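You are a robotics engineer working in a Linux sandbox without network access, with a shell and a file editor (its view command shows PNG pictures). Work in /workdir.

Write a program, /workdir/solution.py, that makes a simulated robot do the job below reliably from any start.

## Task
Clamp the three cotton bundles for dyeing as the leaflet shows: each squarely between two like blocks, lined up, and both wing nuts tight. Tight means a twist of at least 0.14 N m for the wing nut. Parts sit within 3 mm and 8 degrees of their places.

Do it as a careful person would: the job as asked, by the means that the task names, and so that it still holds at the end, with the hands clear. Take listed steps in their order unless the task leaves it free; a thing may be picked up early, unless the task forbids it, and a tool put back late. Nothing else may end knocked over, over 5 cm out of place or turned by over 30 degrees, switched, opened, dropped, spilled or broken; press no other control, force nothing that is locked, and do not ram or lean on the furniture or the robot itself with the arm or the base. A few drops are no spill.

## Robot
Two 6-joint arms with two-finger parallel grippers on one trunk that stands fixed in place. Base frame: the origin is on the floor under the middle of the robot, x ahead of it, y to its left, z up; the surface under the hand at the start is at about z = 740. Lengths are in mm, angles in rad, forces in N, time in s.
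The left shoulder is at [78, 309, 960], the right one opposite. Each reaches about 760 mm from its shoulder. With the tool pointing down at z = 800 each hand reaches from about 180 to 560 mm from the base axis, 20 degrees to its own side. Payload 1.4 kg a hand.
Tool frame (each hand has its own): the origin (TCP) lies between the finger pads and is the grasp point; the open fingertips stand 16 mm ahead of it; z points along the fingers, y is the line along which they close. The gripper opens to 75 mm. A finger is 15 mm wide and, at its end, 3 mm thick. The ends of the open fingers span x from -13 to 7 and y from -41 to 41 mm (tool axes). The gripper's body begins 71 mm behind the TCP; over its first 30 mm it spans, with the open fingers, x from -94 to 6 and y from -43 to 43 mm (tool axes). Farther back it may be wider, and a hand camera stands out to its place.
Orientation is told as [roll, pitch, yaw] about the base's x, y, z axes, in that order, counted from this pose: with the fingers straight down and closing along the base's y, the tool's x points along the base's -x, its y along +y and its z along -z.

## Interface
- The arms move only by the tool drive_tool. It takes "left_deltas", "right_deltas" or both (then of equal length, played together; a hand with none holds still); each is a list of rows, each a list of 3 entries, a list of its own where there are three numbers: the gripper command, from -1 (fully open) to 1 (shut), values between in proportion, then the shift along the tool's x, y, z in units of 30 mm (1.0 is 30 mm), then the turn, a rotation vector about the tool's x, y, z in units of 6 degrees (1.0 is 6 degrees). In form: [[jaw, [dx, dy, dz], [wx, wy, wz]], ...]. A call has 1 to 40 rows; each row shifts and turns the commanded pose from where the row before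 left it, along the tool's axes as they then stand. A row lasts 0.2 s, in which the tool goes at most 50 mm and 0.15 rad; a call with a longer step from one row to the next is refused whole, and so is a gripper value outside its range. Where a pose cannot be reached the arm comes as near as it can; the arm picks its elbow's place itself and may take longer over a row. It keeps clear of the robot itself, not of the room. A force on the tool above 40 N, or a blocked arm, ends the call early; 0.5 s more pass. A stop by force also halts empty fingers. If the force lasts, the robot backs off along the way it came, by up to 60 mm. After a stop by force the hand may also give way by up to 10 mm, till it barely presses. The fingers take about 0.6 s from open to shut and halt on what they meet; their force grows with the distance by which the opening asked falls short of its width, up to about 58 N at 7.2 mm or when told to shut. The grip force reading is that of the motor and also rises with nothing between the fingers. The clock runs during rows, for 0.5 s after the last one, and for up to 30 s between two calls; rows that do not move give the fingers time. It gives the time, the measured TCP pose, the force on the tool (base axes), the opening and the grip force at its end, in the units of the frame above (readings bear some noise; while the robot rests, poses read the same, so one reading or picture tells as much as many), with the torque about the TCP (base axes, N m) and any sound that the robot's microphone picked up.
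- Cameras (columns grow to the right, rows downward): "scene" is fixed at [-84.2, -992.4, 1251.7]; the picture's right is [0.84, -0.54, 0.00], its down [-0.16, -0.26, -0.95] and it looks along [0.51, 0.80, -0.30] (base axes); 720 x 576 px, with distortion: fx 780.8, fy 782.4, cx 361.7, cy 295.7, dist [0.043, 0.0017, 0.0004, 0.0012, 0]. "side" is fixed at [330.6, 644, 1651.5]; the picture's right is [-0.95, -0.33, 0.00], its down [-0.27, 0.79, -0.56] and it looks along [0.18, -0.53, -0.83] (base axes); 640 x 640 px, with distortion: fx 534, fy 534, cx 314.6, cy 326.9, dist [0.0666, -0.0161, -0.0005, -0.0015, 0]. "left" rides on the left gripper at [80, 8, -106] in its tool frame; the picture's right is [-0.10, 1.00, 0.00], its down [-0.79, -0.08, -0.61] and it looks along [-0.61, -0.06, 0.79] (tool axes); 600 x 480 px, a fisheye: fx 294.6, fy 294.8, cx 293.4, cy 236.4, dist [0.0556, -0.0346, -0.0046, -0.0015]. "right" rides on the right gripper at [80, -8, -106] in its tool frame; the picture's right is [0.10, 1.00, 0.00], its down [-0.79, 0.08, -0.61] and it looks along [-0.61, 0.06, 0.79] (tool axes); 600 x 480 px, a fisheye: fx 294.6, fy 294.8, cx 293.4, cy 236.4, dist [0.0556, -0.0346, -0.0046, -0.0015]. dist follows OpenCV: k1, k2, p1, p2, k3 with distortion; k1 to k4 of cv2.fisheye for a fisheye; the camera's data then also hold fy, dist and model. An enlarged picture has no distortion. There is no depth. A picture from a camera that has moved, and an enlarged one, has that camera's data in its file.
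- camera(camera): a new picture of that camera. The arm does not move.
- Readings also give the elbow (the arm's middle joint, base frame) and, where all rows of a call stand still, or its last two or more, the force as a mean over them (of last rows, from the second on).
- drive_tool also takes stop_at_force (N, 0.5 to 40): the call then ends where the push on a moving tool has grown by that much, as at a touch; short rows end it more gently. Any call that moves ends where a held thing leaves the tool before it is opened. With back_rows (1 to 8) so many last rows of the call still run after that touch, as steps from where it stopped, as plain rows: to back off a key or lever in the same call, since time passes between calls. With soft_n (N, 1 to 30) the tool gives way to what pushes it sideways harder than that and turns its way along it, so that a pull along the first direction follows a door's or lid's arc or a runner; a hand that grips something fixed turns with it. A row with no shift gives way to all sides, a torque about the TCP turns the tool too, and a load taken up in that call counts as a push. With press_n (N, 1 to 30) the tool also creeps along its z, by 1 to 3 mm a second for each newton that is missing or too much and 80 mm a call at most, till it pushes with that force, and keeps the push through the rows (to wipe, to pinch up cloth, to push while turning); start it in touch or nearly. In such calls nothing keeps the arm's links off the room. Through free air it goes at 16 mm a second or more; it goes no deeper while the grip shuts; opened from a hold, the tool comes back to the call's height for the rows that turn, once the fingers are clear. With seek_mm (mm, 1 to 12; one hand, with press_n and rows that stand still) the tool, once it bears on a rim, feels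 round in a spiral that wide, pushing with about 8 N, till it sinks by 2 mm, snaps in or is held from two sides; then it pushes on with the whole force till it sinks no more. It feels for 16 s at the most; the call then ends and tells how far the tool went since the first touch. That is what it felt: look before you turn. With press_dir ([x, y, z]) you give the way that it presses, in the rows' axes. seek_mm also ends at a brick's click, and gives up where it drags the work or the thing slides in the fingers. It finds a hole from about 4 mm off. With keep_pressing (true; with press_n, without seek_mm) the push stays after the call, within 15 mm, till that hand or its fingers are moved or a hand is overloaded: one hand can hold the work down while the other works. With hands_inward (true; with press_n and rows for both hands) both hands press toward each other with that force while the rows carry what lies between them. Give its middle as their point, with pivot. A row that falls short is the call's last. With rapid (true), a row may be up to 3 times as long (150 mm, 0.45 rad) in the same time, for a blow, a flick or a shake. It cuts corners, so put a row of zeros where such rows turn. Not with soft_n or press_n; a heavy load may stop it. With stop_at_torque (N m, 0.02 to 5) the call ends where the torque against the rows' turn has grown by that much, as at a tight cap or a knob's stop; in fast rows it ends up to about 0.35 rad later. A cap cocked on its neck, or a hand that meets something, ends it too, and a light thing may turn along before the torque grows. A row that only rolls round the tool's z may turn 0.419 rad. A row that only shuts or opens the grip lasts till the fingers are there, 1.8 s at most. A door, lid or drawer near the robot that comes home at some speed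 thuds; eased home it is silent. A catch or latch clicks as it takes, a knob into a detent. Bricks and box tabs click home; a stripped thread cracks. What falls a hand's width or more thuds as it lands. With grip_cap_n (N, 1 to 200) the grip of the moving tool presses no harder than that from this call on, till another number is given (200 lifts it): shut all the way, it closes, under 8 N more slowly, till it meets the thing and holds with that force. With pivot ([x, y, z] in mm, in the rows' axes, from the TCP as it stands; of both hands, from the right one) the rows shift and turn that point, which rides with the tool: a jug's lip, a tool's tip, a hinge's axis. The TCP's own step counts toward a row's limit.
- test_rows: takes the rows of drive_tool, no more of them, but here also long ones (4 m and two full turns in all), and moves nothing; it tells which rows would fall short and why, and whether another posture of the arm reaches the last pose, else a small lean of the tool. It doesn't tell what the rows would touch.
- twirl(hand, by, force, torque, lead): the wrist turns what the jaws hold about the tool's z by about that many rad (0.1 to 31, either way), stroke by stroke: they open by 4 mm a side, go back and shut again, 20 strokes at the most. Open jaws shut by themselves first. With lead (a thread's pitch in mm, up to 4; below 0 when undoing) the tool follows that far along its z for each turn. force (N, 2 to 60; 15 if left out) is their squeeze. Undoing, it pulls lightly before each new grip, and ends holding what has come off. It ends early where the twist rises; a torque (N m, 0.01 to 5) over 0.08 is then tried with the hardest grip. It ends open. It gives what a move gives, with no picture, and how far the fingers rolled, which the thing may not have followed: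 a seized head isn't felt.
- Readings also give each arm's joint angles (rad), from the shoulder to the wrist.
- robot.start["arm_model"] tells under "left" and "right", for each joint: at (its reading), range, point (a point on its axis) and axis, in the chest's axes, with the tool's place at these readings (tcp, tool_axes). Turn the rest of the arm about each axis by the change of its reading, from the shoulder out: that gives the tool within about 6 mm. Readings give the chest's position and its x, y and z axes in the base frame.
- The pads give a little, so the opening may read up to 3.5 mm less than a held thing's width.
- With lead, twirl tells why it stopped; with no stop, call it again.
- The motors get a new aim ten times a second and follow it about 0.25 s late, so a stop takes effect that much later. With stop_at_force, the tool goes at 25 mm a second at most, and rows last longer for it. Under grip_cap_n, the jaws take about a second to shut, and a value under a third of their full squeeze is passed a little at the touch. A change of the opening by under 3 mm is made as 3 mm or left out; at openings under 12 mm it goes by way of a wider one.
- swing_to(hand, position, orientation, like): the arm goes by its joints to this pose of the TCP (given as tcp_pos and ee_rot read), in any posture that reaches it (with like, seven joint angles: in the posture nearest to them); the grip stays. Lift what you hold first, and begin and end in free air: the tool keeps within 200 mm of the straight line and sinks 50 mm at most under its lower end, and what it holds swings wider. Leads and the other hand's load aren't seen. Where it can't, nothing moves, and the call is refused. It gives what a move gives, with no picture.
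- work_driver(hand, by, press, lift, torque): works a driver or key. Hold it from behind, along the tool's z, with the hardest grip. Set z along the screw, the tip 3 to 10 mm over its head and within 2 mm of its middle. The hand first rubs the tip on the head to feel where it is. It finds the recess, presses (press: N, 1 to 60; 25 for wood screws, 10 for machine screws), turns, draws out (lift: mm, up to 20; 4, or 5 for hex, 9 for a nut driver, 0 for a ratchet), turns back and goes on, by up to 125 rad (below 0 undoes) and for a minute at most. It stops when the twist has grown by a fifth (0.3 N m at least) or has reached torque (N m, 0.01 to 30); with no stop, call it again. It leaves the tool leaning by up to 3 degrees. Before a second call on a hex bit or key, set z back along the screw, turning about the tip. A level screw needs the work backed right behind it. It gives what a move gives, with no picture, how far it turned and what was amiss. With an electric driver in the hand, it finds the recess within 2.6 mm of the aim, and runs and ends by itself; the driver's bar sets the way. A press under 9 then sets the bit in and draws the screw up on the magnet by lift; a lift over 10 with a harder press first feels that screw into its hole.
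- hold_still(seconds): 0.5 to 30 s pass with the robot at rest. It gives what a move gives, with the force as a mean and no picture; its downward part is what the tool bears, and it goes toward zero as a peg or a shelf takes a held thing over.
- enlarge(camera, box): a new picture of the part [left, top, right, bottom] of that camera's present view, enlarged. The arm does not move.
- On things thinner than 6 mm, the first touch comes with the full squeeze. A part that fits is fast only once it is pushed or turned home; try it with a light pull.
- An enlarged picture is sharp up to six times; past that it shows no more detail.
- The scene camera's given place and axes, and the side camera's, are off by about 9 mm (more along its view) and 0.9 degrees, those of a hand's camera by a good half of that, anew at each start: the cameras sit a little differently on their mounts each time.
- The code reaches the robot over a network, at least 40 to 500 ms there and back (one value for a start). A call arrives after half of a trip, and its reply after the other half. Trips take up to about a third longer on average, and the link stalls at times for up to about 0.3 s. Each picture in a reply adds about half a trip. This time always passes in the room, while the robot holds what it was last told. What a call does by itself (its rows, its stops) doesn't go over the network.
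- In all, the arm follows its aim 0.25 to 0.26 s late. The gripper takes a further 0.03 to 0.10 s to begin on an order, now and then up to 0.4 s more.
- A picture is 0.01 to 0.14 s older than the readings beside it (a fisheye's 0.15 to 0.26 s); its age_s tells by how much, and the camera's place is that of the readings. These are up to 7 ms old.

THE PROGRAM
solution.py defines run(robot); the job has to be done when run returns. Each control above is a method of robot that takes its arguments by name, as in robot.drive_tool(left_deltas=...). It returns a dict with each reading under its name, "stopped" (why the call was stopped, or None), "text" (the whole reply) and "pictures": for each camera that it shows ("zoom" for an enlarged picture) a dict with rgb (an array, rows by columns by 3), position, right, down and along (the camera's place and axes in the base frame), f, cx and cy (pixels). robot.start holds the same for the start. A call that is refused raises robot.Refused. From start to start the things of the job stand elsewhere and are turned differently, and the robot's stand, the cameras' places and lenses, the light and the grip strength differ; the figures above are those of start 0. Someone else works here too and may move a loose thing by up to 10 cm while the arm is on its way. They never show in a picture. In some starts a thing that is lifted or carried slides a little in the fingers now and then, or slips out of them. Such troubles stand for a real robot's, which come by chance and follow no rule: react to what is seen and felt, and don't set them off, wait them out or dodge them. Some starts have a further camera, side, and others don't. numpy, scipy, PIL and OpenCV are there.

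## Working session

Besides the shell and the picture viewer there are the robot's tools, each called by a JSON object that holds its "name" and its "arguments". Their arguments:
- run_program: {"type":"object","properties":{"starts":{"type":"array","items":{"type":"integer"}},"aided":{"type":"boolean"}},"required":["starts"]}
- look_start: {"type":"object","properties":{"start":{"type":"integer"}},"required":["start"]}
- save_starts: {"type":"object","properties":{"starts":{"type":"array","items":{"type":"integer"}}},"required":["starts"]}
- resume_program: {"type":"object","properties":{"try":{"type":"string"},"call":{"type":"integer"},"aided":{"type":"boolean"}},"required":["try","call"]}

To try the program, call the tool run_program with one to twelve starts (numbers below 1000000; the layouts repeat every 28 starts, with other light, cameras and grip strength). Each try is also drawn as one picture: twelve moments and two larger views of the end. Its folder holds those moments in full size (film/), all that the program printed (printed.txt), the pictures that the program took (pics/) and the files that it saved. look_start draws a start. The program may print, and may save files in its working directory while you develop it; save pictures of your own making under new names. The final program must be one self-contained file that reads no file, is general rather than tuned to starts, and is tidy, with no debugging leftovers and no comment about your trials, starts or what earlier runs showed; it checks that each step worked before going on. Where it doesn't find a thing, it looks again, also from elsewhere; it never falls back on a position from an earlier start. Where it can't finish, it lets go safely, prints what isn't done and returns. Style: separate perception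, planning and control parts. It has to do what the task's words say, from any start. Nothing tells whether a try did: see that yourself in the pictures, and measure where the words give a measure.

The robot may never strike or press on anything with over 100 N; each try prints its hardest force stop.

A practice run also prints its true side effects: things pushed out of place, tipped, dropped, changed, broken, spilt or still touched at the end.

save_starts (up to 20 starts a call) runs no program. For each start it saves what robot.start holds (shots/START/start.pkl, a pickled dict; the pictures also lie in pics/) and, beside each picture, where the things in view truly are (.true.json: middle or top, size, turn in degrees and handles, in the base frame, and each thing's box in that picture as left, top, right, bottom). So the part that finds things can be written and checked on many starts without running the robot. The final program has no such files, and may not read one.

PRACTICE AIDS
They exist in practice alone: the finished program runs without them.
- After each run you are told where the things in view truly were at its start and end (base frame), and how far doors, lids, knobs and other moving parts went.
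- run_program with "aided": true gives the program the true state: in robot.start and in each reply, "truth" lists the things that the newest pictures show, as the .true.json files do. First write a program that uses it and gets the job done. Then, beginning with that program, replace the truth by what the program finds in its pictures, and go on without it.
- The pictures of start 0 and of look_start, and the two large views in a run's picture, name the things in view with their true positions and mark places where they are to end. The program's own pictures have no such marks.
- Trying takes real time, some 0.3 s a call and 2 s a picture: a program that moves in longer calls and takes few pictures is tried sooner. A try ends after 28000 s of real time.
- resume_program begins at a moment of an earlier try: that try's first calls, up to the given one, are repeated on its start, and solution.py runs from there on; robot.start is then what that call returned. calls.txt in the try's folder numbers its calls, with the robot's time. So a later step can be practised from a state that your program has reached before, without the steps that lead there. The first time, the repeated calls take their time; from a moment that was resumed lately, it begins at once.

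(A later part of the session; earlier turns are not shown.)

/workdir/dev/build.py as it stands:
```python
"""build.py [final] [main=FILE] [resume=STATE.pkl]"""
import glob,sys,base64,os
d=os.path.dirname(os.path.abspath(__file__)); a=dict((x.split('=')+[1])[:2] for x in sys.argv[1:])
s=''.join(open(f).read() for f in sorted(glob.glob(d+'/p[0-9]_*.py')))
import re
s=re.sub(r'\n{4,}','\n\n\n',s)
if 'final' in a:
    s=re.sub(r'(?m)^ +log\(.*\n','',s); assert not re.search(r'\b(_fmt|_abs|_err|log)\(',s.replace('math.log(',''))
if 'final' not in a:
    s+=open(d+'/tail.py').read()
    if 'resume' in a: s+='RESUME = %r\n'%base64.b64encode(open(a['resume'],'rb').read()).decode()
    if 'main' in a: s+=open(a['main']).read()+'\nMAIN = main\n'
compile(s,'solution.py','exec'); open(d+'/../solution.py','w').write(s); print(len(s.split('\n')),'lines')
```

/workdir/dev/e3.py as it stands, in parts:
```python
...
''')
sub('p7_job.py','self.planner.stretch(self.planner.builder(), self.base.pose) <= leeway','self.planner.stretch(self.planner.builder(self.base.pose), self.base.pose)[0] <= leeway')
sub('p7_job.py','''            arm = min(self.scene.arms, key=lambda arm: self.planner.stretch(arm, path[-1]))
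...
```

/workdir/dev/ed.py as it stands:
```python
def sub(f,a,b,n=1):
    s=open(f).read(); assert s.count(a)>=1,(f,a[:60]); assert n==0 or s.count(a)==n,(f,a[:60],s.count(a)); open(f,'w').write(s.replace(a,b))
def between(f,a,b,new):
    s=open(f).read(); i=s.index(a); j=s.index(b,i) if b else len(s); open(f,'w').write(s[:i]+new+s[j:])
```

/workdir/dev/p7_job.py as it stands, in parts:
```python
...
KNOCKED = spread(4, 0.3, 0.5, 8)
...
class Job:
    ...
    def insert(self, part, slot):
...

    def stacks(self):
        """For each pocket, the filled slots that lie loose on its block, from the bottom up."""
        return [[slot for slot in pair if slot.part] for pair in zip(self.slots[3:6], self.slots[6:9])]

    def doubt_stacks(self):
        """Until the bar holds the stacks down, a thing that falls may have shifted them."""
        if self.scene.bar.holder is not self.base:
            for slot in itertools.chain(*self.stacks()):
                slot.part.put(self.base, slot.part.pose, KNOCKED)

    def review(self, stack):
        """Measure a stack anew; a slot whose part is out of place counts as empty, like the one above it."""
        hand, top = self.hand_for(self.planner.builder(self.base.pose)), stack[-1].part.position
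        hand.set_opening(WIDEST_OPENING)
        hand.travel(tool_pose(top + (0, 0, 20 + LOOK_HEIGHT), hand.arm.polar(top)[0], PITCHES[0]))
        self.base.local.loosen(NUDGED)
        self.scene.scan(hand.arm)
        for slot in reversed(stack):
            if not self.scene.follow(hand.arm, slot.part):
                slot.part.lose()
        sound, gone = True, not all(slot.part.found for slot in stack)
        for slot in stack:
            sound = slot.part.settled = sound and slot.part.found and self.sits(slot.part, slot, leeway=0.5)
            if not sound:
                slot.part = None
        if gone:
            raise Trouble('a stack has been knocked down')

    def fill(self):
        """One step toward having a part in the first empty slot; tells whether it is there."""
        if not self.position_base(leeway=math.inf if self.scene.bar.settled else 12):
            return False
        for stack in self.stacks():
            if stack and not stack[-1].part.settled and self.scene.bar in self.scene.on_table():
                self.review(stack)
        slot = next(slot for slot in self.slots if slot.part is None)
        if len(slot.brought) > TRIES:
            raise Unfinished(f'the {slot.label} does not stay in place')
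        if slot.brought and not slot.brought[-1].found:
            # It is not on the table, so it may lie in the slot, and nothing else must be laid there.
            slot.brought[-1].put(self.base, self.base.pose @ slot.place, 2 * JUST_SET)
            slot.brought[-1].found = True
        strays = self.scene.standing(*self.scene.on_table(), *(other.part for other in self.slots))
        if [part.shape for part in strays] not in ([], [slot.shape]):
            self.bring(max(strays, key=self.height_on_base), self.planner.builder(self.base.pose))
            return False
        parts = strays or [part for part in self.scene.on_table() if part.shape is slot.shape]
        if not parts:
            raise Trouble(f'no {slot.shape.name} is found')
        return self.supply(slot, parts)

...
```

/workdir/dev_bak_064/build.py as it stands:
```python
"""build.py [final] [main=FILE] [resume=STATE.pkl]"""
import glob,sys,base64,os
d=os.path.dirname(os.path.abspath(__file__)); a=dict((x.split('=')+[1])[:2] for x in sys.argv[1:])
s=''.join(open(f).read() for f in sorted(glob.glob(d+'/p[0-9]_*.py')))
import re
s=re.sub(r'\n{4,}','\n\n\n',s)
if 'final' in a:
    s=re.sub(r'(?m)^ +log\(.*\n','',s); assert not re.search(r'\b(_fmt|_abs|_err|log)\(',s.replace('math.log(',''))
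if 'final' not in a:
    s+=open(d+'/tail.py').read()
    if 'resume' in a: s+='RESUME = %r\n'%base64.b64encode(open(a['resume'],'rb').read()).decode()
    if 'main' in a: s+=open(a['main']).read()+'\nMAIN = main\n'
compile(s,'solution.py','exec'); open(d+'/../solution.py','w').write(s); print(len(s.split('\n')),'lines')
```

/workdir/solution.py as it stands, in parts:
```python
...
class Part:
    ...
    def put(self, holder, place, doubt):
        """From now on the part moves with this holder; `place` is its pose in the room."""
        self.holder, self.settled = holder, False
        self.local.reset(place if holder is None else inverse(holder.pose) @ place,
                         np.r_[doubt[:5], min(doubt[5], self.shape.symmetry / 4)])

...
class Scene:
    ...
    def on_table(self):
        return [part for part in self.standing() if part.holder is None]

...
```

```bash
cd /workdir/dev; export OMP_NUM_THREADS=1 OPENBLAS_NUM_THREADS=1; cat > /tmp/e.py <<'EOF'
import sys; sys.path.insert(0,'/workdir/dev')
from ed import *
f='p7_job.py'
between(f,'    def stacks(self):','    def review(self, stack):','''    def stacks(self):
        """For each pocket, the filled slots that lie loose on its block, from the bottom up."""
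        return [[slot for slot in pair if slot.part] for pair in zip(self.slots[3:6], self.slots[6:9])]

    def doubt_stacks(self):
        """Until the bar holds the stacks down, a thing that falls may have shifted them."""
        if not self.scene.bar.settled:
            for slot in itertools.chain(*self.stacks()):
                slot.part.put(self.base, slot.part.pose, KNOCKED)

    def stacks_in_doubt(self):
        return [stack for stack in self.stacks() if not all(slot.part.settled for slot in stack)]

''')
sub(f,'''        for stack in self.stacks():
            if stack and not stack[-1].part.settled and self.scene.bar in self.scene.on_table():
                self.review(stack)
''','''        if self.scene.bar in self.scene.on_table():
            for stack in self.stacks_in_doubt():
                self.review(stack)
''')
sub(f,"        if [part.shape for part in strays] not in ([], [slot.shape]):","        if strays and (self.stacks_in_doubt() or [part.shape for part in strays] != [slot.shape]):")
EOF
python /tmp/e.py; python build.py final; cd ..; awk 'length>120' solution.py; python -m pyflakes solution.py 2>&1 | head; sed -n '/def sits/,/def supply/p' solution.py; sed -n '/def discover/,/def _note_table/p' solution.py;  sed -n '/    def scan/,/^# ====/p' solution.py
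```

```text
2377 lines
python3.13: No module named pyflakes
    def sits(self, part, slot, leeway=0.0):
        if part.shape is NUT:
            return part.holder is self.base
        miss = twist_between(slot.shape.turned_like(self.aim(slot), part.local.value), part.local.value)
        allowed = min(slot.tolerance + leeway + 0.2 * (len(slot.brought) - 1), 2.4)
        level = abs(miss[2]) < 2.5 and length(miss[3:5]) < 3.5 * DEG
        return level and length(miss[:2]) < allowed and abs(miss[5]) < 4 * DEG

    def stacks(self):
        """For each pocket, the filled slots that lie loose on its block, from the bottom up."""
        return [[slot for slot in pair if slot.part] for pair in zip(self.slots[3:6], self.slots[6:9])]

    def doubt_stacks(self):
        """Until the bar holds the stacks down, a thing that falls may have shifted them."""
        if not self.scene.bar.settled:
            for slot in itertools.chain(*self.stacks()):
                slot.part.put(self.base, slot.part.pose, KNOCKED)

    def stacks_in_doubt(self):
        return [stack for stack in self.stacks() if not all(slot.part.settled for slot in stack)]

    def review(self, stack):
        """Measure a stack anew; a slot whose part is out of place counts as empty, like the one above it."""
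        hand, top = self.hand_for(self.planner.builder(self.base.pose)), stack[-1].part.position
        hand.set_opening(WIDEST_OPENING)
        hand.travel(tool_pose(top + (0, 0, 20 + LOOK_HEIGHT), hand.arm.polar(top)[0], PITCHES[0]))
        self.base.local.loosen(NUDGED)
        self.scene.scan(hand.arm)
        for slot in reversed(stack):
            if not self.scene.follow(hand.arm, slot.part):
                slot.part.lose()
        sound, gone = True, not all(slot.part.found for slot in stack)
        for slot in stack:
            sound = slot.part.settled = sound and slot.part.found and self.sits(slot.part, slot, leeway=0.5)
            if not sound:
                slot.part = None
        if gone:
            raise Trouble('a stack has been knocked down')

    def fill(self):
        """One step toward having a part in the first empty slot; tells whether it is there."""
        if not self.position_base(leeway=math.inf if self.scene.bar.settled else 12):
            return False
        if self.scene.bar in self.scene.on_table():
            for stack in self.stacks_in_doubt():
                self.review(stack)
        slot = next(slot for slot in self.slots if slot.part is None)
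        if len(slot.brought) > TRIES:
            raise Unfinished(f'the {slot.label} does not stay in place')
        if slot.brought and not slot.brought[-1].found:
            # It is not on the table, so it may lie in the slot, and nothing else must be laid there.
            slot.brought[-1].put(self.base, self.base.pose @ slot.place, 2 * JUST_SET)
            slot.brought[-1].found = True
        strays = self.scene.standing(*self.scene.on_table(), *(other.part for other in self.slots))
        if strays and (self.stacks_in_doubt() or [part.shape for part in strays] != [slot.shape]):
            self.bring(max(strays, key=self.height_on_base), self.planner.builder(self.base.pose))
            return False
        parts = strays or [part for part in self.scene.on_table() if part.shape is slot.shape]
        if not parts:
            raise Trouble(f'no {slot.shape.name} is found')
        return self.supply(slot, parts)

    def supply(self, slot, parts):
    def discover(self, view):
        """Search a wide view for the parts whose places are not known; for the base first, if it bears some."""
        base_first = self._is_laden(self.base) and not self.base.found
        for shape in [BASE] if base_first else BLOCKS + [BUNDLE, BASE, BAR, NUT]:
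            for place in self._guesses(view, shape):
                self._stage(view)
                point = place[:3, 3]
                clear = view.shows(apply(inverse(view.pose), [point]))[0] and not self._taken(view, point)
                if self.missing(shape) and clear and length(point - view.pose[:3, 3]) < 560:
                    part = min(self.missing(shape), key=lambda part: length(part.position - point))
                    closer = self.close_view(view.arm, [point + (0, 0, 10)], 50) if shape is NUT else view
                    self._adopt(closer, part, place)

    def _nearest_side(self, point):
        """How far the point lies outside the nearest part on the table, seen from above, and in which direction."""
        options = []
        for other in self.on_table():
            planes = other.shape.solids[0].planes
            sides = planes[np.abs(planes[:, 2]) < 0.9]
            outside = sides @ (*apply(inverse(other.pose), point), 1)
            options.append((outside.max(), other.pose[:3, :3] @ sides[outside.argmax(), :3]))
        return min(options, key=lambda option: option[0])

    def _askew_guesses(self, view, part):
        """Poses in the room at which the view may show a part that lies on another one or leans against it."""
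        for z in TABLE_Z + np.array([5, 25, 50]):
            self._stage(view, part)
            cover, place = best_cover(view, part.shape, z)
            middle = place[:3, 3] + (0, 0, 12)
            distance, outward = self._nearest_side(middle)
            if cover > 0.7 and distance < part.shape.radius + 5 and length(middle - view.pose[:3, 3]) < 450:
                for tilt in (0, 20 * DEG, 40 * DEG):
                    turned = rotation(tilt * np.cross((0, 0, 1), outward)) @ place[:3, :3]
                    yield pose(turned, middle) @ shift(z=-part.shape.height / 2)

    def _adopt_askew(self, view, part):
        """Search for a missing part that does not lie flat on the table; it is then reckoned with the base."""
        before, fits = part.pose, []
        for guess in self._askew_guesses(view, part):
            part.put(self.base, guess, ASKEW)
            fit = self._fit(view, part)
            foot = apply(view.pose, fit.place[:3, 3])
            if fit.shown > 0.8 and all(length(other.position - foot) > 14 for other in self.standing(self.base)):
                fits.append(fit)
        fit = max(fits, key=lambda fit: fit.support, default=None)
        part.found = fit is not None and fit.support > 0.8
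        if part.found:
            part.put(self.base, view.pose @ fit.place, ASKEW)
            self.estimate.absorb(self._in_camera(view, part), fit)
        else:
            part.put(None, before, ON_TABLE)

    def _note_table(self, view):
    def scan(self, arm):
        """Take a wide view: follow up the standing parts, note which are gone, find missing ones.

        Gives the parts that were seen.
        """
        def distance(part):
            return length(part.position - view.pose[:3, 3])

        view = self.wide_view(arm)
        shown = {part: self.shown(view, part) for part in self.standing() if part.holder is None or part.settled}
        in_view = [part for part in shown if shown[part] > (0.12 if part is self.base else 0.3)
                   and distance(part) < (260 if part.shape is NUT else 480)]
        seen = []
        for part in self._soundest_first(view, in_view):
            if part.settled and self._vagueness(view, part) > 12:
                continue                 # it could be mistaken for its neighbour
            if self.measure(view, part):
                seen.append(part)
            elif shown[part] > 0.75 and distance(part) < 380 and part.shape is not NUT and not part.settled:
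                part.found = False
        unknown = self.missing()
        self.discover(view)
        for part in self.missing(*BLOCKS, BUNDLE, BAR):
            if part.went_astray and seen and self.base.found:
                self._adopt_askew(view, part)
        seen += [part for part in unknown if part.found]
        if len(seen) > 1:
            self._note_table(view)
        return seen

    def forget(self):
        """Doubt what has been learnt of the arms, and where things stand on the table."""
        for arm in self.arms:
            arm.errors.loosen(0.5 * ARM_ERRORS)
        for part in self.on_table():
            if not self._is_laden(part):
                part.lose()
        self.base.local.loosen(5 * NUDGED)


# ======================================================================================
```

```bash
cd /workdir; cp solution.py solution_067.py; cp -r dev dev_bak_067; cat dev/verify.py; head -3 dev/end049.txt
```

```text
"""verify.py FILE : lines 'start | base x y yaw | r x y z yaw ; s ... ; t ... ; b ... ; B(bar) ... ; n ...'"""
import sys, numpy as np
D=np.pi/180
for l in open(sys.argv[1]):
    if not l.strip(): continue
    st,base,rest=l.split('|'); bx,by,byaw=map(float,base.split())
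    P=[(p.split()[0],*map(float,p.split()[1:])) for p in rest.split(';')]
    def rel(k,x,y,yaw,a):
        if k=='t': x,y=x-6.25*np.cos((yaw+90)*D),y-6.25*np.sin((yaw+90)*D)
        c,s=np.cos(a*D),np.sin(a*D); return np.array([c*(x-bx)+s*(y-by),-s*(x-bx)+c*(y-by)])
    r=[p for p in P if p[0]=='r'][0]
    a=byaw if rel('r',r[1],r[2],0,byaw)[0]<0 else byaw+180
    # the rounded base yaw is refined by the two nuts, which stand on its studs
    N=sorted([rel('n',p[1],p[2],0,a) for p in P if p[0]=='n'],key=lambda v:v[0]); d=N[1]-N[0]
    a+=np.clip(np.arctan2(d[1],d[0])/D,-.5,.5)
    out=[];worst=0;wy=0
    for k,x,y,z,yaw in P:
        v=rel(k,x,y,yaw,a)
        goal={'r':(-76,0),'s':(0,0),'t':(76,-4),'B':(0,0),'b':(76*round(v[0]/76),0),'n':(130*np.sign(v[0]),0)}[k]
        sym={'r':0,'s':90,'t':120,'B':180,'b':90,'n':0}[k]
        e=np.hypot(*(v-goal)); dy=abs((yaw-a+sym/2)%sym-sym/2) if sym else 0
        zok=z in {'r':(760,796),'s':(760,796),'t':(760,796),'b':(778,),'B':(810,),'n':(826,)}[k]
        worst=max(worst,e);wy=max(wy,dy); out.append('%s%s%.1f%s'%(k,'^' if z==796 else '',e,'' if zok else ' Z!'))
    print(st.strip(),len(P),'parts worst %.1f mm %.1f deg'%(worst,wy),' '.join(out))
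100|407 149 -78|r 390 223 796 -78;r 391 223 760 177;b 391 223 778 -79;s 406 148 796 -168;s 406 148 760 -168;b 423 75 778 -78;t 418 69 796 162;t 425 75 760 -78;b 406 149 778 -78;B 406 149 810 102;n 380 276 826 0;n 433 21 826 0
101|430 230 107|r 451 157 760 0;r 451 156 796 0;b 407 302 778 -74;s 430 229 760 -74;s 430 229 796 106;b 430 229 778 -74;t 416 299 796 -134;t 416 299 760 -134;b 450 157 778 -164;B 429 230 810 -74;n 393 354 826 0;n 467 105 826 0
102|436 136 -107|r 458 209 796 0;r 457 209 760 0;b 436 136 778 -17;s 435 136 760 -107;s 436 136 796 -16;b 415 62 778 163;t 406 60 760 133;t 416 61 796 -107;b 457 210 778 163;B 436 136 810 73;n 398 12 826 0;n 473 260 826 0
```

{"name": "run_program", "arguments": {"starts": [290,291,292,293,294,295,296,297,298,299,300,301]}}

```text
start 290: the program ran to its end; ended at 1641 s after 743 calls; force stops 0; side effects: none; picture: runs/067_start290/film.png
truly, at the start (base frame, mm): dye clamp base middle [456.0, 288.0, 784.0], turned 136.0 degrees; round resist block middle [439.0, 466.0, 748.0], turned 171.0 degrees; round resist block middle [632.0, 566.0, 748.0], turned -55.0 degrees; folded cotton bundle middle [513.0, 8.0, 750.0], turned -91.0 degrees; square resist block middle [434.0, 554.0, 748.0], turned -80.0 degrees; square resist block middle [566.0, 652.0, 748.0], turned -119.0 degrees; folded cotton bundle middle [601.0, -49.0, 750.0], turned -118.0 degrees; triangle resist block middle [522.0, 540.0, 748.0], turned -85.0 degrees; triangle resist block middle [547.0, 462.0, 748.0], turned -94.0 degrees; folded cotton bundle middle [420.0, -217.0, 750.0], turned 93.0 degrees; clamp bar middle [662.0, 233.0, 746.0], turned -91.0 degrees; wing nut middle [384.0, 70.0, 750.0], turned 154.0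 degrees; wing nut middle [420.0, -79.0, 750.0], turned -73.0 degrees
truly, at the end (base frame, mm): dye clamp base middle [439.0, 299.0, 784.0], turned 120.0 degrees; round resist block middle [476.0, 233.0, 760.0], turned 115.0 degrees; round resist block middle [475.0, 231.0, 796.0], turned -81.0 degrees; folded cotton bundle middle [476.0, 232.0, 778.0], turned -149.0 degrees; square resist block middle [439.0, 298.0, 760.0], turned -60.0 degrees; square resist block middle [438.0, 297.0, 796.0], turned -151.0 degrees; folded cotton bundle middle [398.0, 364.0, 778.0], turned -150.0 degrees; triangle resist block middle [409.0, 363.0, 760.0], turned -120.0 degrees; triangle resist block middle [407.0, 363.0, 796.0], turned -121.0 degrees; folded cotton bundle middle [439.0, 298.0, 778.0], turned -150.0 degrees; clamp bar middle [440.0, 298.0, 810.0], turned 120.0 degrees; wing nut middle [374.0, 411.0, 826.0], turned -76.0 degrees; wing nut middle [504.0, 186.0, 826.0], turned -24.0 degrees; centre medallion middle [455.0, -615.0, 744.0], turned -90.0 degrees; red fabric petal middle [401.0, -715.0, 746.0], turned -88.0 degrees; blue fabric petal middle [506.0, -716.0, 746.0], turned -79.0 degrees
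The three bundles are clamped and both wing nuts are tight.

start 291: the program ran to its end; ended at 1473 s after 634 calls; force stops 0; side effects: none; picture: runs/067_start291/film.png
truly, at the start (base frame, mm): dye clamp base middle [358.0, 109.0, 784.0], turned -22.0 degrees; round resist block middle [305.0, 344.0, 748.0], turned -114.0 degrees; round resist block middle [502.0, 472.0, 748.0], turned 134.0 degrees; folded cotton bundle middle [461.0, -37.0, 750.0], turned -70.0 degrees; square resist block middle [318.0, 488.0, 748.0], turned -67.0 degrees; square resist block middle [414.0, 598.0, 748.0], turned -84.0 degrees; folded cotton bundle middle [441.0, -164.0, 750.0], turned -125.0 degrees; triangle resist block middle [289.0, 558.0, 748.0], turned -27.0 degrees; triangle resist block middle [426.0, 452.0, 748.0], turned -94.0 degrees; folded cotton bundle middle [529.0, -280.0, 750.0], turned 150.0 degrees; clamp bar middle [565.0, 252.0, 746.0], turned -83.0 degrees; wing nut middle [390.0, -69.0, 750.0], turned -92.0 degrees; wing nut middle [330.0, -44.0, 750.0], turned 37.0 degrees
truly, at the end (base frame, mm): dye clamp base middle [363.0, 122.0, 784.0], turned 36.0 degrees; round resist block middle [302.0, 78.0, 796.0], turned 175.0 degrees; round resist block middle [302.0, 77.0, 760.0], turned -31.0 degrees; folded cotton bundle middle [301.0, 77.0, 778.0], turned -54.0 degrees; square resist block middle [363.0, 121.0, 796.0], turned 125.0 degrees; square resist block middle [363.0, 121.0, 760.0], turned -144.0 degrees; folded cotton bundle middle [363.0, 122.0, 778.0], turned -144.0 degrees; triangle resist block middle [434.0, 163.0, 796.0], turned -84.0 degrees; triangle resist block middle [434.0, 163.0, 760.0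], turned -84.0 degrees; folded cotton bundle middle [425.0, 165.0, 778.0], turned -144.0 degrees; clamp bar middle [364.0, 122.0, 810.0], turned 36.0 degrees; wing nut middle [258.0, 46.0, 826.0], turned 50.0 degrees; wing nut middle [469.0, 198.0, 826.0], turned 101.0 degrees; centre medallion middle [355.0, -665.0, 744.0], turned -90.0 degrees; red fabric petal middle [301.0, -765.0, 746.0], turned -88.0 degrees; blue fabric petal middle [406.0, -766.0, 746.0], turned -79.0 degrees
The three bundles are clamped and both wing nuts are tight.

start 292: the program ran to its end; ended at 1672 s after 838 calls; force stops 0; side effects: none; picture: runs/067_start292/film.png
truly, at the start (base frame, mm): dye clamp base middle [563.0, 129.0, 784.0], turned 87.0 degrees; round resist block middle [259.0, 314.0, 748.0], turned -4.0 degrees; round resist block middle [340.0, 320.0, 748.0], turned -132.0 degrees; folded cotton bundle middle [549.0, -119.0, 750.0], turned 25.0 degrees; square resist block middle [402.0, 387.0, 748.0], turned -92.0 degrees; square resist block middle [499.0, 467.0, 748.0], turned -94.0 degrees; folded cotton bundle middle [406.0, -173.0, 750.0], turned -115.0 degrees; triangle resist block middle [343.0, 473.0, 748.0], turned -63.0 degrees; triangle resist block middle [480.0, 328.0, 748.0], turned -100.0 degrees; folded cotton bundle middle [308.0, -356.0, 750.0], turned 87.0 degrees; clamp bar middle [321.0, 126.0, 746.0], turned 100.0 degrees; wing nut middle [393.0, -96.0, 750.0], turned -96.0 degrees; wing nut middle [278.0, -186.0, 750.0], turned -69.0 degrees
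truly, at the end (base frame, mm): dye clamp base middle [468.0, 244.0, 784.0], turned 78.0 degrees; round resist block middle [452.0, 170.0, 796.0], turned -85.0 degrees; round resist block middle [453.0, 169.0, 760.0], turned -83.0 degrees; folded cotton bundle middle [483.0, 319.0, 778.0], turned 78.0 degrees; square resist block middle [467.0, 244.0, 760.0], turned -102.0 degrees; square resist block middle [468.0, 244.0, 796.0], turned -102.0 degrees; folded cotton bundle middle [468.0, 244.0, 778.0], turned 169.0 degrees; triangle resist block middle [491.0, 322.0, 796.0], turned -42.0 degrees; triangle resist block middle [491.0, 322.0, 760.0], turned -42.0 degrees; folded cotton bundle middle [453.0, 170.0, 778.0], turned -12.0 degrees; clamp bar middle [468.0, 244.0, 810.0], turned -102.0 degrees; wing nut middle [495.0, 371.0, 826.0], turned -66.0 degrees; wing nut middle [442.0, 117.0, 826.0], turned -96.0 degrees; centre medallion middle [355.0, -765.0, 744.0], turned -90.0 degrees
The three bundles are clamped and both wing nuts are tight.

start 293: the program ran to its end; ended at 1203 s after 660 calls; force stops 0; side effects: none; picture: runs/067_start293/film.png
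truly, at the start (base frame, mm): dye clamp base middle [375.0, 284.0, 784.0], turned -44.0 degrees; round resist block middle [272.0, 473.0, 748.0], turned -65.0 degrees; round resist block middle [503.0, 486.0, 748.0], turned -96.0 degrees; folded cotton bundle middle [485.0, 108.0, 750.0], turned -81.0 degrees; square resist block middle [252.0, 574.0, 748.0], turned -6.0 degrees; square resist block middle [459.0, 661.0, 748.0], turned 91.0 degrees; folded cotton bundle middle [519.0, -19.0, 750.0], turned -88.0 degrees; triangle resist block middle [266.0, 639.0, 748.0], turned -74.0 degrees; triangle resist block middle [418.0, 520.0, 748.0], turned -104.0 degrees; folded cotton bundle middle [342.0, -165.0, 750.0], turned -61.0 degrees; clamp bar middle [572.0, 227.0, 746.0], turned -92.0 degrees; wing nut middle [331.0, 40.0, 750.0], turned 57.0 degrees; wing nut middle [392.0, -4.0, 750.0], turned -91.0 degrees
truly, at the end (base frame, mm): dye clamp base middle [394.0, 311.0, 784.0], turned -61.0 degrees; round resist block middle [357.0, 377.0, 796.0], turned -92.0 degrees; round resist block middle [357.0, 377.0, 760.0], turned -169.0 degrees; folded cotton bundle middle [356.0, 377.0, 778.0], turned -151.0 degrees; square resist block middle [394.0, 311.0, 760.0], turned -61.0 degrees; square resist block middle [394.0, 311.0, 796.0], turned 119.0 degrees; folded cotton bundle middle [433.0, 245.0, 778.0], turned -150.0 degrees; triangle resist block middle [429.0, 237.0, 760.0], turned 180.0 degrees; triangle resist block middle [432.0, 239.0, 796.0], turned 179.0 degrees; folded cotton bundle middle [394.0, 311.0, 778.0], turned 29.0 degrees; clamp bar middle [394.0, 312.0, 810.0], turned -61.0 degrees; wing nut middle [331.0, 425.0, 826.0], turned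 -166.0 degrees; wing nut middle [458.0, 198.0, 826.0], turned -22.0 degrees; centre medallion middle [355.0, -565.0, 744.0], turned -90.0 degrees; red fabric petal middle [301.0, -665.0, 746.0], turned -88.0 degrees; blue fabric petal middle [406.0, -666.0, 746.0], turned -79.0 degrees
The three bundles are clamped and both wing nuts are tight.

start 294: the program ran to its end; ended at 1448 s after 741 calls; force stops 0; side effects: none; picture: runs/067_start294/film.png
truly, at the start (base frame, mm): dye clamp base middle [484.0, 130.0, 784.0], turned -89.0 degrees; round resist block middle [378.0, 336.0, 748.0], turned -125.0 degrees; round resist block middle [561.0, 388.0, 748.0], turned -130.0 degrees; folded cotton bundle middle [385.0, -4.0, 750.0], turned -141.0 degrees; square resist block middle [354.0, 459.0, 748.0], turned -100.0 degrees; square resist block middle [462.0, 441.0, 748.0], turned 115.0 degrees; folded cotton bundle middle [484.0, -184.0, 750.0], turned 21.0 degrees; triangle resist block middle [350.0, 542.0, 748.0], turned -82.0 degrees; triangle resist block middle [459.0, 345.0, 748.0], turned -80.0 degrees; folded cotton bundle middle [478.0, -306.0, 750.0], turned -68.0 degrees; clamp bar middle [599.0, -47.0, 746.0], turned 86.0 degrees; wing nut middle [393.0, -134.0, 750.0], turned 46.0 degrees; wing nut middle [307.0, -91.0, 750.0], turned 179.0 degrees
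truly, at the end (base frame, mm): dye clamp base middle [445.0, 111.0, 784.0], turned -111.0 degrees; round resist block middle [471.0, 183.0, 796.0], turned -167.0 degrees; round resist block middle [472.0, 183.0, 760.0], turned 125.0 degrees; folded cotton bundle middle [472.0, 182.0, 778.0], turned -22.0 degrees; square resist block middle [445.0, 111.0, 796.0], turned -111.0 degrees; square resist block middle [445.0, 112.0, 760.0], turned 68.0 degrees; folded cotton bundle middle [419.0, 40.0, 778.0], turned 69.0 degrees; triangle resist block middle [409.0, 37.0, 760.0], turned 129.0 degrees; triangle resist block middle [421.0, 39.0, 796.0], turned -111.0 degrees; folded cotton bundle middle [444.0, 112.0, 778.0], turned 70.0 degrees; clamp bar middle [445.0, 112.0, 810.0], turned 69.0 degrees; wing nut middle [399.0, -10.0, 826.0], turned 144.0 degrees; wing nut middle [491.0, 233.0, 826.0], turned -54.0 degrees; centre medallion middle [405.0, -715.0, 744.0], turned -90.0 degrees; red fabric petal middle [351.0, -815.0, 746.0], turned -88.0 degrees
The three bundles are clamped and both wing nuts are tight.

start 295: the program ran to its end; ended at 1718 s after 854 calls; force stops 0; side effects: none; picture: runs/067_start295/film.png
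truly, at the start (base frame, mm): dye clamp base middle [446.0, 133.0, 784.0], turned 117.0 degrees; round resist block middle [376.0, 352.0, 748.0], turned -67.0 degrees; round resist block middle [567.0, 442.0, 748.0], turned -89.0 degrees; folded cotton bundle middle [447.0, -89.0, 750.0], turned -59.0 degrees; square resist block middle [415.0, 442.0, 748.0], turned -48.0 degrees; square resist block middle [515.0, 527.0, 748.0], turned 23.0 degrees; folded cotton bundle middle [614.0, -205.0, 750.0], turned -75.0 degrees; triangle resist block middle [409.0, 531.0, 748.0], turned -59.0 degrees; triangle resist block middle [526.0, 370.0, 748.0], turned -87.0 degrees; folded cotton bundle middle [473.0, -318.0, 750.0], turned 84.0 degrees; clamp bar middle [592.0, 117.0, 746.0], turned -87.0 degrees; wing nut middle [423.0, -185.0, 750.0], turned -158.0 degrees; wing nut middle [310.0, -124.0, 750.0], turned -171.0 degrees
truly, at the end (base frame, mm): dye clamp base middle [400.0, 148.0, 784.0], turned 104.0 degrees; round resist block middle [417.0, 76.0, 796.0], turned -119.0 degrees; round resist block middle [417.0, 74.0, 760.0], turned -176.0 degrees; folded cotton bundle middle [418.0, 75.0, 778.0], turned -76.0 degrees; square resist block middle [400.0, 148.0, 796.0], turned -76.0 degrees; square resist block middle [399.0, 148.0, 760.0], turned 14.0 degrees; folded cotton bundle middle [381.0, 224.0, 778.0], turned 11.0 degrees; triangle resist block middle [389.0, 218.0, 760.0], turned -137.0 degrees; triangle resist block middle [389.0, 219.0, 796.0], turned -137.0 degrees; folded cotton bundle middle [399.0, 148.0, 778.0], turned -76.0 degrees; clamp bar middle [400.0, 148.0, 810.0], turned -76.0 degrees; wing nut middle [368.0, 274.0, 826.0],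 turned -90.0 degrees; wing nut middle [431.0, 22.0, 826.0], turned -157.0 degrees; centre medallion middle [405.0, -715.0, 744.0], turned -90.0 degrees; red fabric petal middle [351.0, -815.0, 746.0], turned -88.0 degrees
The three bundles are clamped and both wing nuts are tight.

start 296: the program ran to its end; ended at 1271 s after 706 calls; force stops 0; side effects: none; picture: runs/067_start296/film.png
truly, at the start (base frame, mm): dye clamp base middle [407.0, 151.0, 784.0], turned -75.0 degrees; round resist block middle [296.0, 253.0, 748.0], turned -99.0 degrees; round resist block middle [460.0, 444.0, 748.0], turned -107.0 degrees; folded cotton bundle middle [468.0, -59.0, 750.0], turned -38.0 degrees; square resist block middle [310.0, 347.0, 748.0], turned -100.0 degrees; square resist block middle [432.0, 558.0, 748.0], turned -124.0 degrees; folded cotton bundle middle [394.0, -169.0, 750.0], turned -118.0 degrees; triangle resist block middle [349.0, 481.0, 748.0], turned -73.0 degrees; triangle resist block middle [385.0, 371.0, 748.0], turned 3.0 degrees; folded cotton bundle middle [370.0, -302.0, 750.0], turned -113.0 degrees; clamp bar middle [575.0, 74.0, 746.0], turned 103.0 degrees; wing nut middle [318.0, -29.0, 750.0], turned -179.0 degrees; wing nut middle [307.0, -160.0, 750.0], turned -45.0 degrees
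truly, at the end (base frame, mm): dye clamp base middle [418.0, 149.0, 784.0], turned -79.0 degrees; round resist block middle [403.0, 224.0, 796.0], turned -120.0 degrees; round resist block middle [403.0, 224.0, 760.0], turned -177.0 degrees; folded cotton bundle middle [402.0, 224.0, 778.0], turned -79.0 degrees; square resist block middle [418.0, 149.0, 796.0], turned -169.0 degrees; square resist block middle [418.0, 149.0, 760.0], turned 101.0 degrees; folded cotton bundle middle [417.0, 150.0, 778.0], turned -79.0 degrees; triangle resist block middle [428.0, 69.0, 796.0], turned 161.0 degrees; triangle resist block middle [435.0, 76.0, 760.0], turned -79.0 degrees; folded cotton bundle middle [432.0, 77.0, 778.0], turned 11.0 degrees; clamp bar middle [418.0, 149.0, 810.0], turned 101.0 degrees; wing nut middle [393.0, 277.0, 826.0], turned -84.0 degrees; wing nut middle [443.0, 22.0, 826.0], turned 20.0 degrees; centre medallion middle [355.0, -715.0, 744.0], turned -90.0 degrees; red fabric petal middle [301.0, -815.0, 746.0], turned -88.0 degrees
The three bundles are clamped and both wing nuts are tight.

start 297: the program ran to its end; ended at 1332 s after 722 calls; force stops 0; side effects: none; picture: runs/067_start297/film.png
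truly, at the start (base frame, mm): dye clamp base middle [477.0, 258.0, 784.0], turned 129.0 degrees; round resist block middle [378.0, 462.0, 748.0], turned -80.0 degrees; round resist block middle [590.0, 552.0, 748.0], turned -119.0 degrees; folded cotton bundle middle [574.0, 12.0, 750.0], turned 7.0 degrees; square resist block middle [491.0, 569.0, 748.0], turned -90.0 degrees; square resist block middle [625.0, 613.0, 748.0], turned 81.0 degrees; folded cotton bundle middle [606.0, -117.0, 750.0], turned -83.0 degrees; triangle resist block middle [387.0, 660.0, 748.0], turned -54.0 degrees; triangle resist block middle [508.0, 457.0, 748.0], turned -74.0 degrees; folded cotton bundle middle [504.0, -215.0, 750.0], turned -67.0 degrees; clamp bar middle [664.0, 343.0, 746.0], turned -94.0 degrees; wing nut middle [400.0, 61.0, 750.0], turned -155.0 degrees; wing nut middle [343.0, -76.0, 750.0], turned -69.0 degrees
truly, at the end (base frame, mm): dye clamp base middle [428.0, 258.0, 784.0], turned 109.0 degrees; round resist block middle [453.0, 186.0, 760.0], turned 173.0 degrees; round resist block middle [452.0, 187.0, 796.0], turned -153.0 degrees; folded cotton bundle middle [402.0, 330.0, 778.0], turned -71.0 degrees; square resist block middle [428.0, 258.0, 760.0], turned -71.0 degrees; square resist block middle [427.0, 257.0, 796.0], turned 109.0 degrees; folded cotton bundle middle [428.0, 258.0, 778.0], turned -71.0 degrees; triangle resist block middle [410.0, 326.0, 796.0], turned -131.0 degrees; triangle resist block middle [410.0, 327.0, 760.0], turned -131.0 degrees; folded cotton bundle middle [452.0, 186.0, 778.0], turned -160.0 degrees; clamp bar middle [428.0, 258.0, 810.0], turned 109.0 degrees; wing nut middle [471.0, 136.0, 826.0],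 turned -30.0 degrees; wing nut middle [385.0, 381.0, 826.0], turned -67.0 degrees; centre medallion middle [455.0, -615.0, 744.0], turned -90.0 degrees; red fabric petal middle [401.0, -715.0, 746.0], turned -88.0 degrees; blue fabric petal middle [506.0, -716.0, 746.0], turned -79.0 degrees
The three bundles are clamped and both wing nuts are tight.

start 298: the program ran to its end; ended at 1557 s after 731 calls; force stops 0; side effects: none; picture: runs/067_start298/film.png
truly, at the start (base frame, mm): dye clamp base middle [512.0, 139.0, 784.0], turned -71.0 degrees; round resist block middle [419.0, 327.0, 748.0], turned -88.0 degrees; round resist block middle [493.0, 372.0, 748.0], turned -147.0 degrees; folded cotton bundle middle [577.0, -90.0, 750.0], turned -164.0 degrees; square resist block middle [418.0, 420.0, 748.0], turned -54.0 degrees; square resist block middle [525.0, 453.0, 748.0], turned -18.0 degrees; folded cotton bundle middle [572.0, -182.0, 750.0], turned 84.0 degrees; triangle resist block middle [473.0, 573.0, 748.0], turned -51.0 degrees; triangle resist block middle [563.0, 373.0, 748.0], turned -76.0 degrees; folded cotton bundle middle [508.0, -279.0, 750.0], turned -99.0 degrees; clamp bar middle [638.0, 291.0, 746.0], turned 87.0 degrees; wing nut middle [484.0, -88.0, 750.0], turned -130.0 degrees; wing nut middle [432.0, -200.0, 750.0], turned -77.0 degrees
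truly, at the end (base frame, mm): dye clamp base middle [432.0, 121.0, 784.0], turned -106.0 degrees; round resist block middle [454.0, 194.0, 796.0], turned -180.0 degrees; round resist block middle [453.0, 194.0, 760.0], turned -110.0 degrees; folded cotton bundle middle [410.0, 48.0, 778.0], turned -106.0 degrees; square resist block middle [431.0, 121.0, 760.0], turned -107.0 degrees; square resist block middle [432.0, 121.0, 796.0], turned -16.0 degrees; folded cotton bundle middle [432.0, 121.0, 778.0], turned -106.0 degrees; triangle resist block middle [412.0, 47.0, 760.0], turned -106.0 degrees; triangle resist block middle [412.0, 47.0, 796.0], turned -107.0 degrees; folded cotton bundle middle [453.0, 195.0, 778.0], turned -17.0 degrees; clamp bar middle [432.0, 121.0, 810.0], turned -107.0 degrees; wing nut middle [395.0, -3.0, 826.0], turned -51.0 degrees; wing nut middle [469.0, 246.0, 826.0], turned -50.0 degrees; centre medallion middle [505.0, -715.0, 744.0], turned -90.0 degrees
The three bundles are clamped and both wing nuts are tight.

start 299: the program ran to its end; ended at 1421 s after 730 calls; force stops 0; side effects: none; picture: runs/067_start299/film.png
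truly, at the start (base frame, mm): dye clamp base middle [456.0, 139.0, 784.0], turned 54.0 degrees; round resist block middle [375.0, 326.0, 748.0], turned -115.0 degrees; round resist block middle [537.0, 459.0, 748.0], turned -126.0 degrees; folded cotton bundle middle [539.0, -82.0, 750.0], turned -112.0 degrees; square resist block middle [348.0, 395.0, 748.0], turned -99.0 degrees; square resist block middle [582.0, 529.0, 748.0], turned -134.0 degrees; folded cotton bundle middle [546.0, -184.0, 750.0], turned -70.0 degrees; triangle resist block middle [339.0, 492.0, 748.0], turned -72.0 degrees; triangle resist block middle [526.0, 370.0, 748.0], turned -94.0 degrees; folded cotton bundle middle [508.0, -317.0, 750.0], turned -85.0 degrees; clamp bar middle [639.0, -1.0, 746.0], turned 98.0 degrees; wing nut middle [374.0, -138.0, 750.0], turned -110.0 degrees; wing nut middle [454.0, -123.0, 750.0], turned 173.0 degrees
truly, at the end (base frame, mm): dye clamp base middle [454.0, 130.0, 784.0], turned 46.0 degrees; round resist block middle [401.0, 75.0, 760.0], turned -92.0 degrees; round resist block middle [401.0, 75.0, 796.0], turned -171.0 degrees; folded cotton bundle middle [506.0, 185.0, 778.0], turned -44.0 degrees; square resist block middle [454.0, 130.0, 760.0], turned -134.0 degrees; square resist block middle [454.0, 130.0, 796.0], turned 135.0 degrees; folded cotton bundle middle [454.0, 129.0, 778.0], turned -44.0 degrees; triangle resist block middle [515.0, 183.0, 760.0], turned -74.0 degrees; triangle resist block middle [515.0, 184.0, 796.0], turned -74.0 degrees; folded cotton bundle middle [401.0, 75.0, 778.0], turned -43.0 degrees; clamp bar middle [454.0, 131.0, 810.0], turned 46.0 degrees; wing nut middle [364.0, 36.0, 826.0], turned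 37.0 degrees; wing nut middle [544.0, 224.0, 826.0], turned 65.0 degrees; centre medallion middle [405.0, -715.0, 744.0], turned -90.0 degrees; red fabric petal middle [351.0, -815.0, 746.0], turned -88.0 degrees
The three bundles are clamped and both wing nuts are tight.

start 300: the program ran to its end; ended at 1362 s after 640 calls; force stops 0; side effects: none; picture: runs/067_start300/film.png
truly, at the start (base frame, mm): dye clamp base middle [416.0, 49.0, 784.0], turned -60.0 degrees; round resist block middle [355.0, 260.0, 748.0], turned -62.0 degrees; round resist block middle [559.0, 358.0, 748.0], turned -84.0 degrees; folded cotton bundle middle [441.0, -152.0, 750.0], turned -115.0 degrees; square resist block middle [425.0, 399.0, 748.0], turned -54.0 degrees; square resist block middle [579.0, 472.0, 748.0], turned -87.0 degrees; folded cotton bundle middle [525.0, -172.0, 750.0], turned -66.0 degrees; triangle resist block middle [335.0, 482.0, 748.0], turned -21.0 degrees; triangle resist block middle [558.0, 256.0, 748.0], turned -71.0 degrees; folded cotton bundle middle [515.0, -341.0, 750.0], turned -101.0 degrees; clamp bar middle [611.0, 56.0, 746.0], turned -76.0 degrees; wing nut middle [348.0, -160.0, 750.0], turned -108.0 degrees; wing nut middle [371.0, -295.0, 750.0], turned -61.0 degrees
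truly, at the end (base frame, mm): dye clamp base middle [327.0, 50.0, 784.0], turned -95.0 degrees; round resist block middle [333.0, 125.0, 760.0], turned -125.0 degrees; round resist block middle [333.0, 125.0, 796.0], turned -154.0 degrees; folded cotton bundle middle [321.0, -26.0, 778.0], turned -95.0 degrees; square resist block middle [327.0, 48.0, 796.0], turned -95.0 degrees; square resist block middle [326.0, 49.0, 760.0], turned -95.0 degrees; folded cotton bundle middle [327.0, 48.0, 778.0], turned -4.0 degrees; triangle resist block middle [323.0, -27.0, 796.0], turned -94.0 degrees; triangle resist block middle [313.0, -32.0, 760.0], turned 146.0 degrees; folded cotton bundle middle [334.0, 125.0, 778.0], turned -6.0 degrees; clamp bar middle [327.0, 50.0, 810.0], turned -95.0 degrees; wing nut middle [317.0, -80.0, 826.0], turned -59.0 degrees; wing nut middle [338.0, 179.0, 826.0], turned -52.0 degrees; centre medallion middle [405.0, -765.0, 744.0], turned -90.0 degrees
The three bundles are clamped and both wing nuts are tight.

start 301: the program ran to its end; ended at 1162 s after 640 calls; force stops 0; side effects: none; picture: runs/067_start301/film.png
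truly, at the start (base frame, mm): dye clamp base middle [363.0, 205.0, 784.0], turned -81.0 degrees; round resist block middle [304.0, 409.0, 748.0], turned 117.0 degrees; round resist block middle [406.0, 547.0, 748.0], turned -23.0 degrees; folded cotton bundle middle [386.0, 5.0, 750.0], turned -101.0 degrees; square resist block middle [272.0, 519.0, 748.0], turned 111.0 degrees; square resist block middle [514.0, 560.0, 748.0], turned -133.0 degrees; folded cotton bundle middle [418.0, -101.0, 750.0], turned -79.0 degrees; triangle resist block middle [456.0, 649.0, 748.0], turned -36.0 degrees; triangle resist block middle [421.0, 445.0, 748.0], turned -55.0 degrees; folded cotton bundle middle [533.0, -161.0, 750.0], turned -105.0 degrees; clamp bar middle [524.0, 73.0, 746.0], turned 90.0 degrees; wing nut middle [277.0, -48.0, 750.0], turned -101.0 degrees; wing nut middle [341.0, -73.0, 750.0], turned -63.0 degrees
truly, at the end (base frame, mm): dye clamp base middle [364.0, 207.0, 784.0], turned -87.0 degrees; round resist block middle [359.0, 283.0, 796.0], turned 136.0 degrees; round resist block middle [360.0, 283.0, 760.0], turned -133.0 degrees; folded cotton bundle middle [360.0, 283.0, 778.0], turned -87.0 degrees; square resist block middle [363.0, 207.0, 796.0], turned 92.0 degrees; square resist block middle [364.0, 206.0, 760.0], turned -177.0 degrees; folded cotton bundle middle [364.0, 206.0, 778.0], turned 3.0 degrees; triangle resist block middle [362.0, 125.0, 760.0], turned 153.0 degrees; triangle resist block middle [371.0, 131.0, 796.0], turned -87.0 degrees; folded cotton bundle middle [368.0, 130.0, 778.0], turned 3.0 degrees; clamp bar middle [364.0, 207.0, 810.0], turned 93.0 degrees; wing nut middle [371.0, 77.0, 826.0], turned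 -146.0 degrees; wing nut middle [357.0, 337.0, 826.0], turned -69.0 degrees; centre medallion middle [355.0, -615.0, 744.0], turned -90.0 degrees; red fabric petal middle [301.0, -715.0, 746.0], turned -88.0 degrees; blue fabric petal middle [406.0, -716.0, 746.0], turned -79.0 degrees
The three bundles are clamped and both wing nuts are tight.
```

```bash
cd /workdir/dev; cat > end067.txt <<'EOF'
290|439 299 120|r 476 233 760 0;r 475 231 796 0;b 476 232 778 -149;s 439 298 760 -60;s 438 297 796 -151;b 398 364 778 -150;t 409 363 760 -120;t 407 363 796 -121;b 439 298 778 -150;B 440 298 810 120;n 374 411 826 0;n 504 186 826 0
291|363 122 36|r 302 78 796 0;r 302 77 760 0;b 301 77 778 -54;s 363 121 796 125;s 363 121 760 -144;b 363 122 778 -144;t 434 163 796 -84;t 434 163 760 -84;b 425 165 778 -144;B 364 122 810 36;n 258 46 826 0;n 469 198 826 0
292|468 244 78|r 452 170 796 0;r 453 169 760 0;b 483 319 778 78;s 467 244 760 -102;s 468 244 796 -102;b 468 244 778 169;t 491 322 796 -42;t 491 322 760 -42;b 453 170 778 -12;B 468 244 810 -102;n 495 371 826 0;n 442 117 826 0
293|394 311 -61|r 357 377 796 0;r 357 377 760 0;b 356 377 778 -151;s 394 311 760 -61;s 394 311 796 119;b 433 245 778 -150;t 429 237 760 180;t 432 239 796 179;b 394 311 778 29;B 394 312 810 -61;n 331 425 826 0;n 458 198 826 0
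294|445 111 -111|r 471 183 796 0;r 472 183 760 0;b 472 182 778 -22;s 445 111 796 -111;s 445 112 760 68;b 419 40 778 69;t 409 37 760 129;t 421 39 796 -111;b 444 112 778 70;B 445 112 810 69;n 399 -10 826 0;n 491 233 826 0
295|400 148 104|r 417 76 796 0;r 417 74 760 0;b 418 75 778 -76;s 400 148 796 -76;s 399 148 760 14;b 381 224 778 11;t 389 218 760 -137;t 389 219 796 -137;b 399 148 778 -76;B 400 148 810 -76;n 368 274 826 0;n 431 22 826 0
296|418 149 -79|r 403 224 796 0;r 403 224 760 0;b 402 224 778 -79;s 418 149 796 -169;s 418 149 760 101;b 417 150 778 -79;t 428 69 796 161;t 435 76 760 -79;b 432 77 778 11;B 418 149 810 101;n 393 277 826 0;n 443 22 826 0
297|428 258 109|r 453 186 760 0;r 452 187 796 0;b 402 330 778 -71;s 428 258 760 -71;s 427 257 796 109;b 428 258 778 -71;t 410 326 796 -131;t 410 327 760 -131;b 452 186 778 -160;B 428 258 810 109;n 471 136 826 0;n 385 381 826 0
298|432 121 -106|r 454 194 796 0;r 453 194 760 0;b 410 48 778 -106;s 431 121 760 -107;s 432 121 796 -16;b 432 121 778 -106;t 412 47 760 -106;t 412 47 796 -107;b 453 195 778 -17;B 432 121 810 -107;n 395 -3 826 0;n 469 246 826 0
299|454 130 46|r 401 75 760 0;r 401 75 796 0;b 506 185 778 -44;s 454 130 760 -134;s 454 130 796 135;b 454 129 778 -44;t 515 183 760 -74;t 515 184 796 -74;b 401 75 778 -43;B 454 131 810 46;n 364 36 826 0;n 544 224 826 0
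300|327 50 -95|r 333 125 760 0;r 333 125 796 0;b 321 -26 778 -95;s 327 48 796 -95;s 326 49 760 -95;b 327 48 778 -4;t 323 -27 796 -94;t 313 -32 760 146;b 334 125 778 -6;B 327 50 810 -95;n 317 -80 826 0;n 338 179 826 0
301|364 207 -87|r 359 283 796 0;r 360 283 760 0;b 360 283 778 -87;s 363 207 796 92;s 364 206 760 -177;b 364 206 778 3;t 362 125 760 153;t 371 131 796 -87;b 368 130 778 3;B 364 207 810 93;n 371 77 826 0;n 357 337 826 0
EOF
python verify.py end067.txt; ls ../runs/067_start293
```

```text
290 12 parts worst 3.1 mm 1.0 deg r1.0 r^3.0 b1.6 s1.0 s^2.2 b3.1 t1.1 t^2.9 b1.0 B1.4 n0.6 n0.4
291 12 parts worst 1.5 mm 0.8 deg r^0.8 r0.9 b0.7 s^1.0 s1.0 b0.0 t^1.1 t1.1 b1.5 B1.0 n0.5 n0.5
292 12 parts worst 1.0 mm 0.8 deg r^0.6 r0.8 b0.8 s1.0 s^0.0 b0.0 t^0.7 t0.7 b0.7 B0.0 n0.5 n0.6
293 12 parts worst 5.2 mm 0.8 deg r^0.3 r0.3 b1.0 s0.0 s^0.0 b1.9 t1.5 t^5.2 b0.0 B1.0 n0.7 n0.7
294 12 parts worst 1.4 mm 1.3 deg r^1.3 r0.9 b0.1 s^0.0 s1.0 b0.9 t0.6 t^0.8 b1.4 B1.0 n0.6 n0.4
295 12 parts worst 2.3 mm 3.0 deg r^2.2 r1.5 b0.8 s^0.0 s1.0 b2.3 t0.7 t^1.1 b1.0 B0.0 n0.5 n0.5
296 12 parts worst 2.7 mm 0.1 deg r^0.6 r0.6 b1.4 s^0.0 s0.0 b1.4 t^1.8 t1.2 b2.7 B0.0 n0.4 n0.6
297 12 parts worst 1.6 mm 0.7 deg r0.3 r^1.4 b0.9 s0.0 s^1.4 b0.0 t^1.6 t1.3 b1.2 B0.0 n0.7 n0.3
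298 12 parts worst 1.3 mm 0.5 deg r^0.4 r0.6 b0.4 s1.0 s^0.0 b0.0 t0.8 t^0.7 b1.3 B0.0 n0.7 n0.4
299 12 parts worst 1.0 mm 1.2 deg r0.5 r^0.5 b0.6 s0.0 s^0.0 b1.0 t1.0 t^0.5 b0.5 B1.0 n0.1 n0.1
300 12 parts worst 2.0 mm 1.4 deg r0.8 r^0.8 b0.3 s^2.0 s1.4 b2.0 t^1.1 t1.4 b1.1 B0.0 n0.7 n0.8
301 12 parts worst 1.1 mm 1.1 deg r^0.9 r0.1 b0.1 s^1.0 s1.0 b1.0 t0.8 t^0.7 b1.1 B0.0 n0.2 n0.2
calls.txt
film
film.png
pics
printed.txt
solution.py
```

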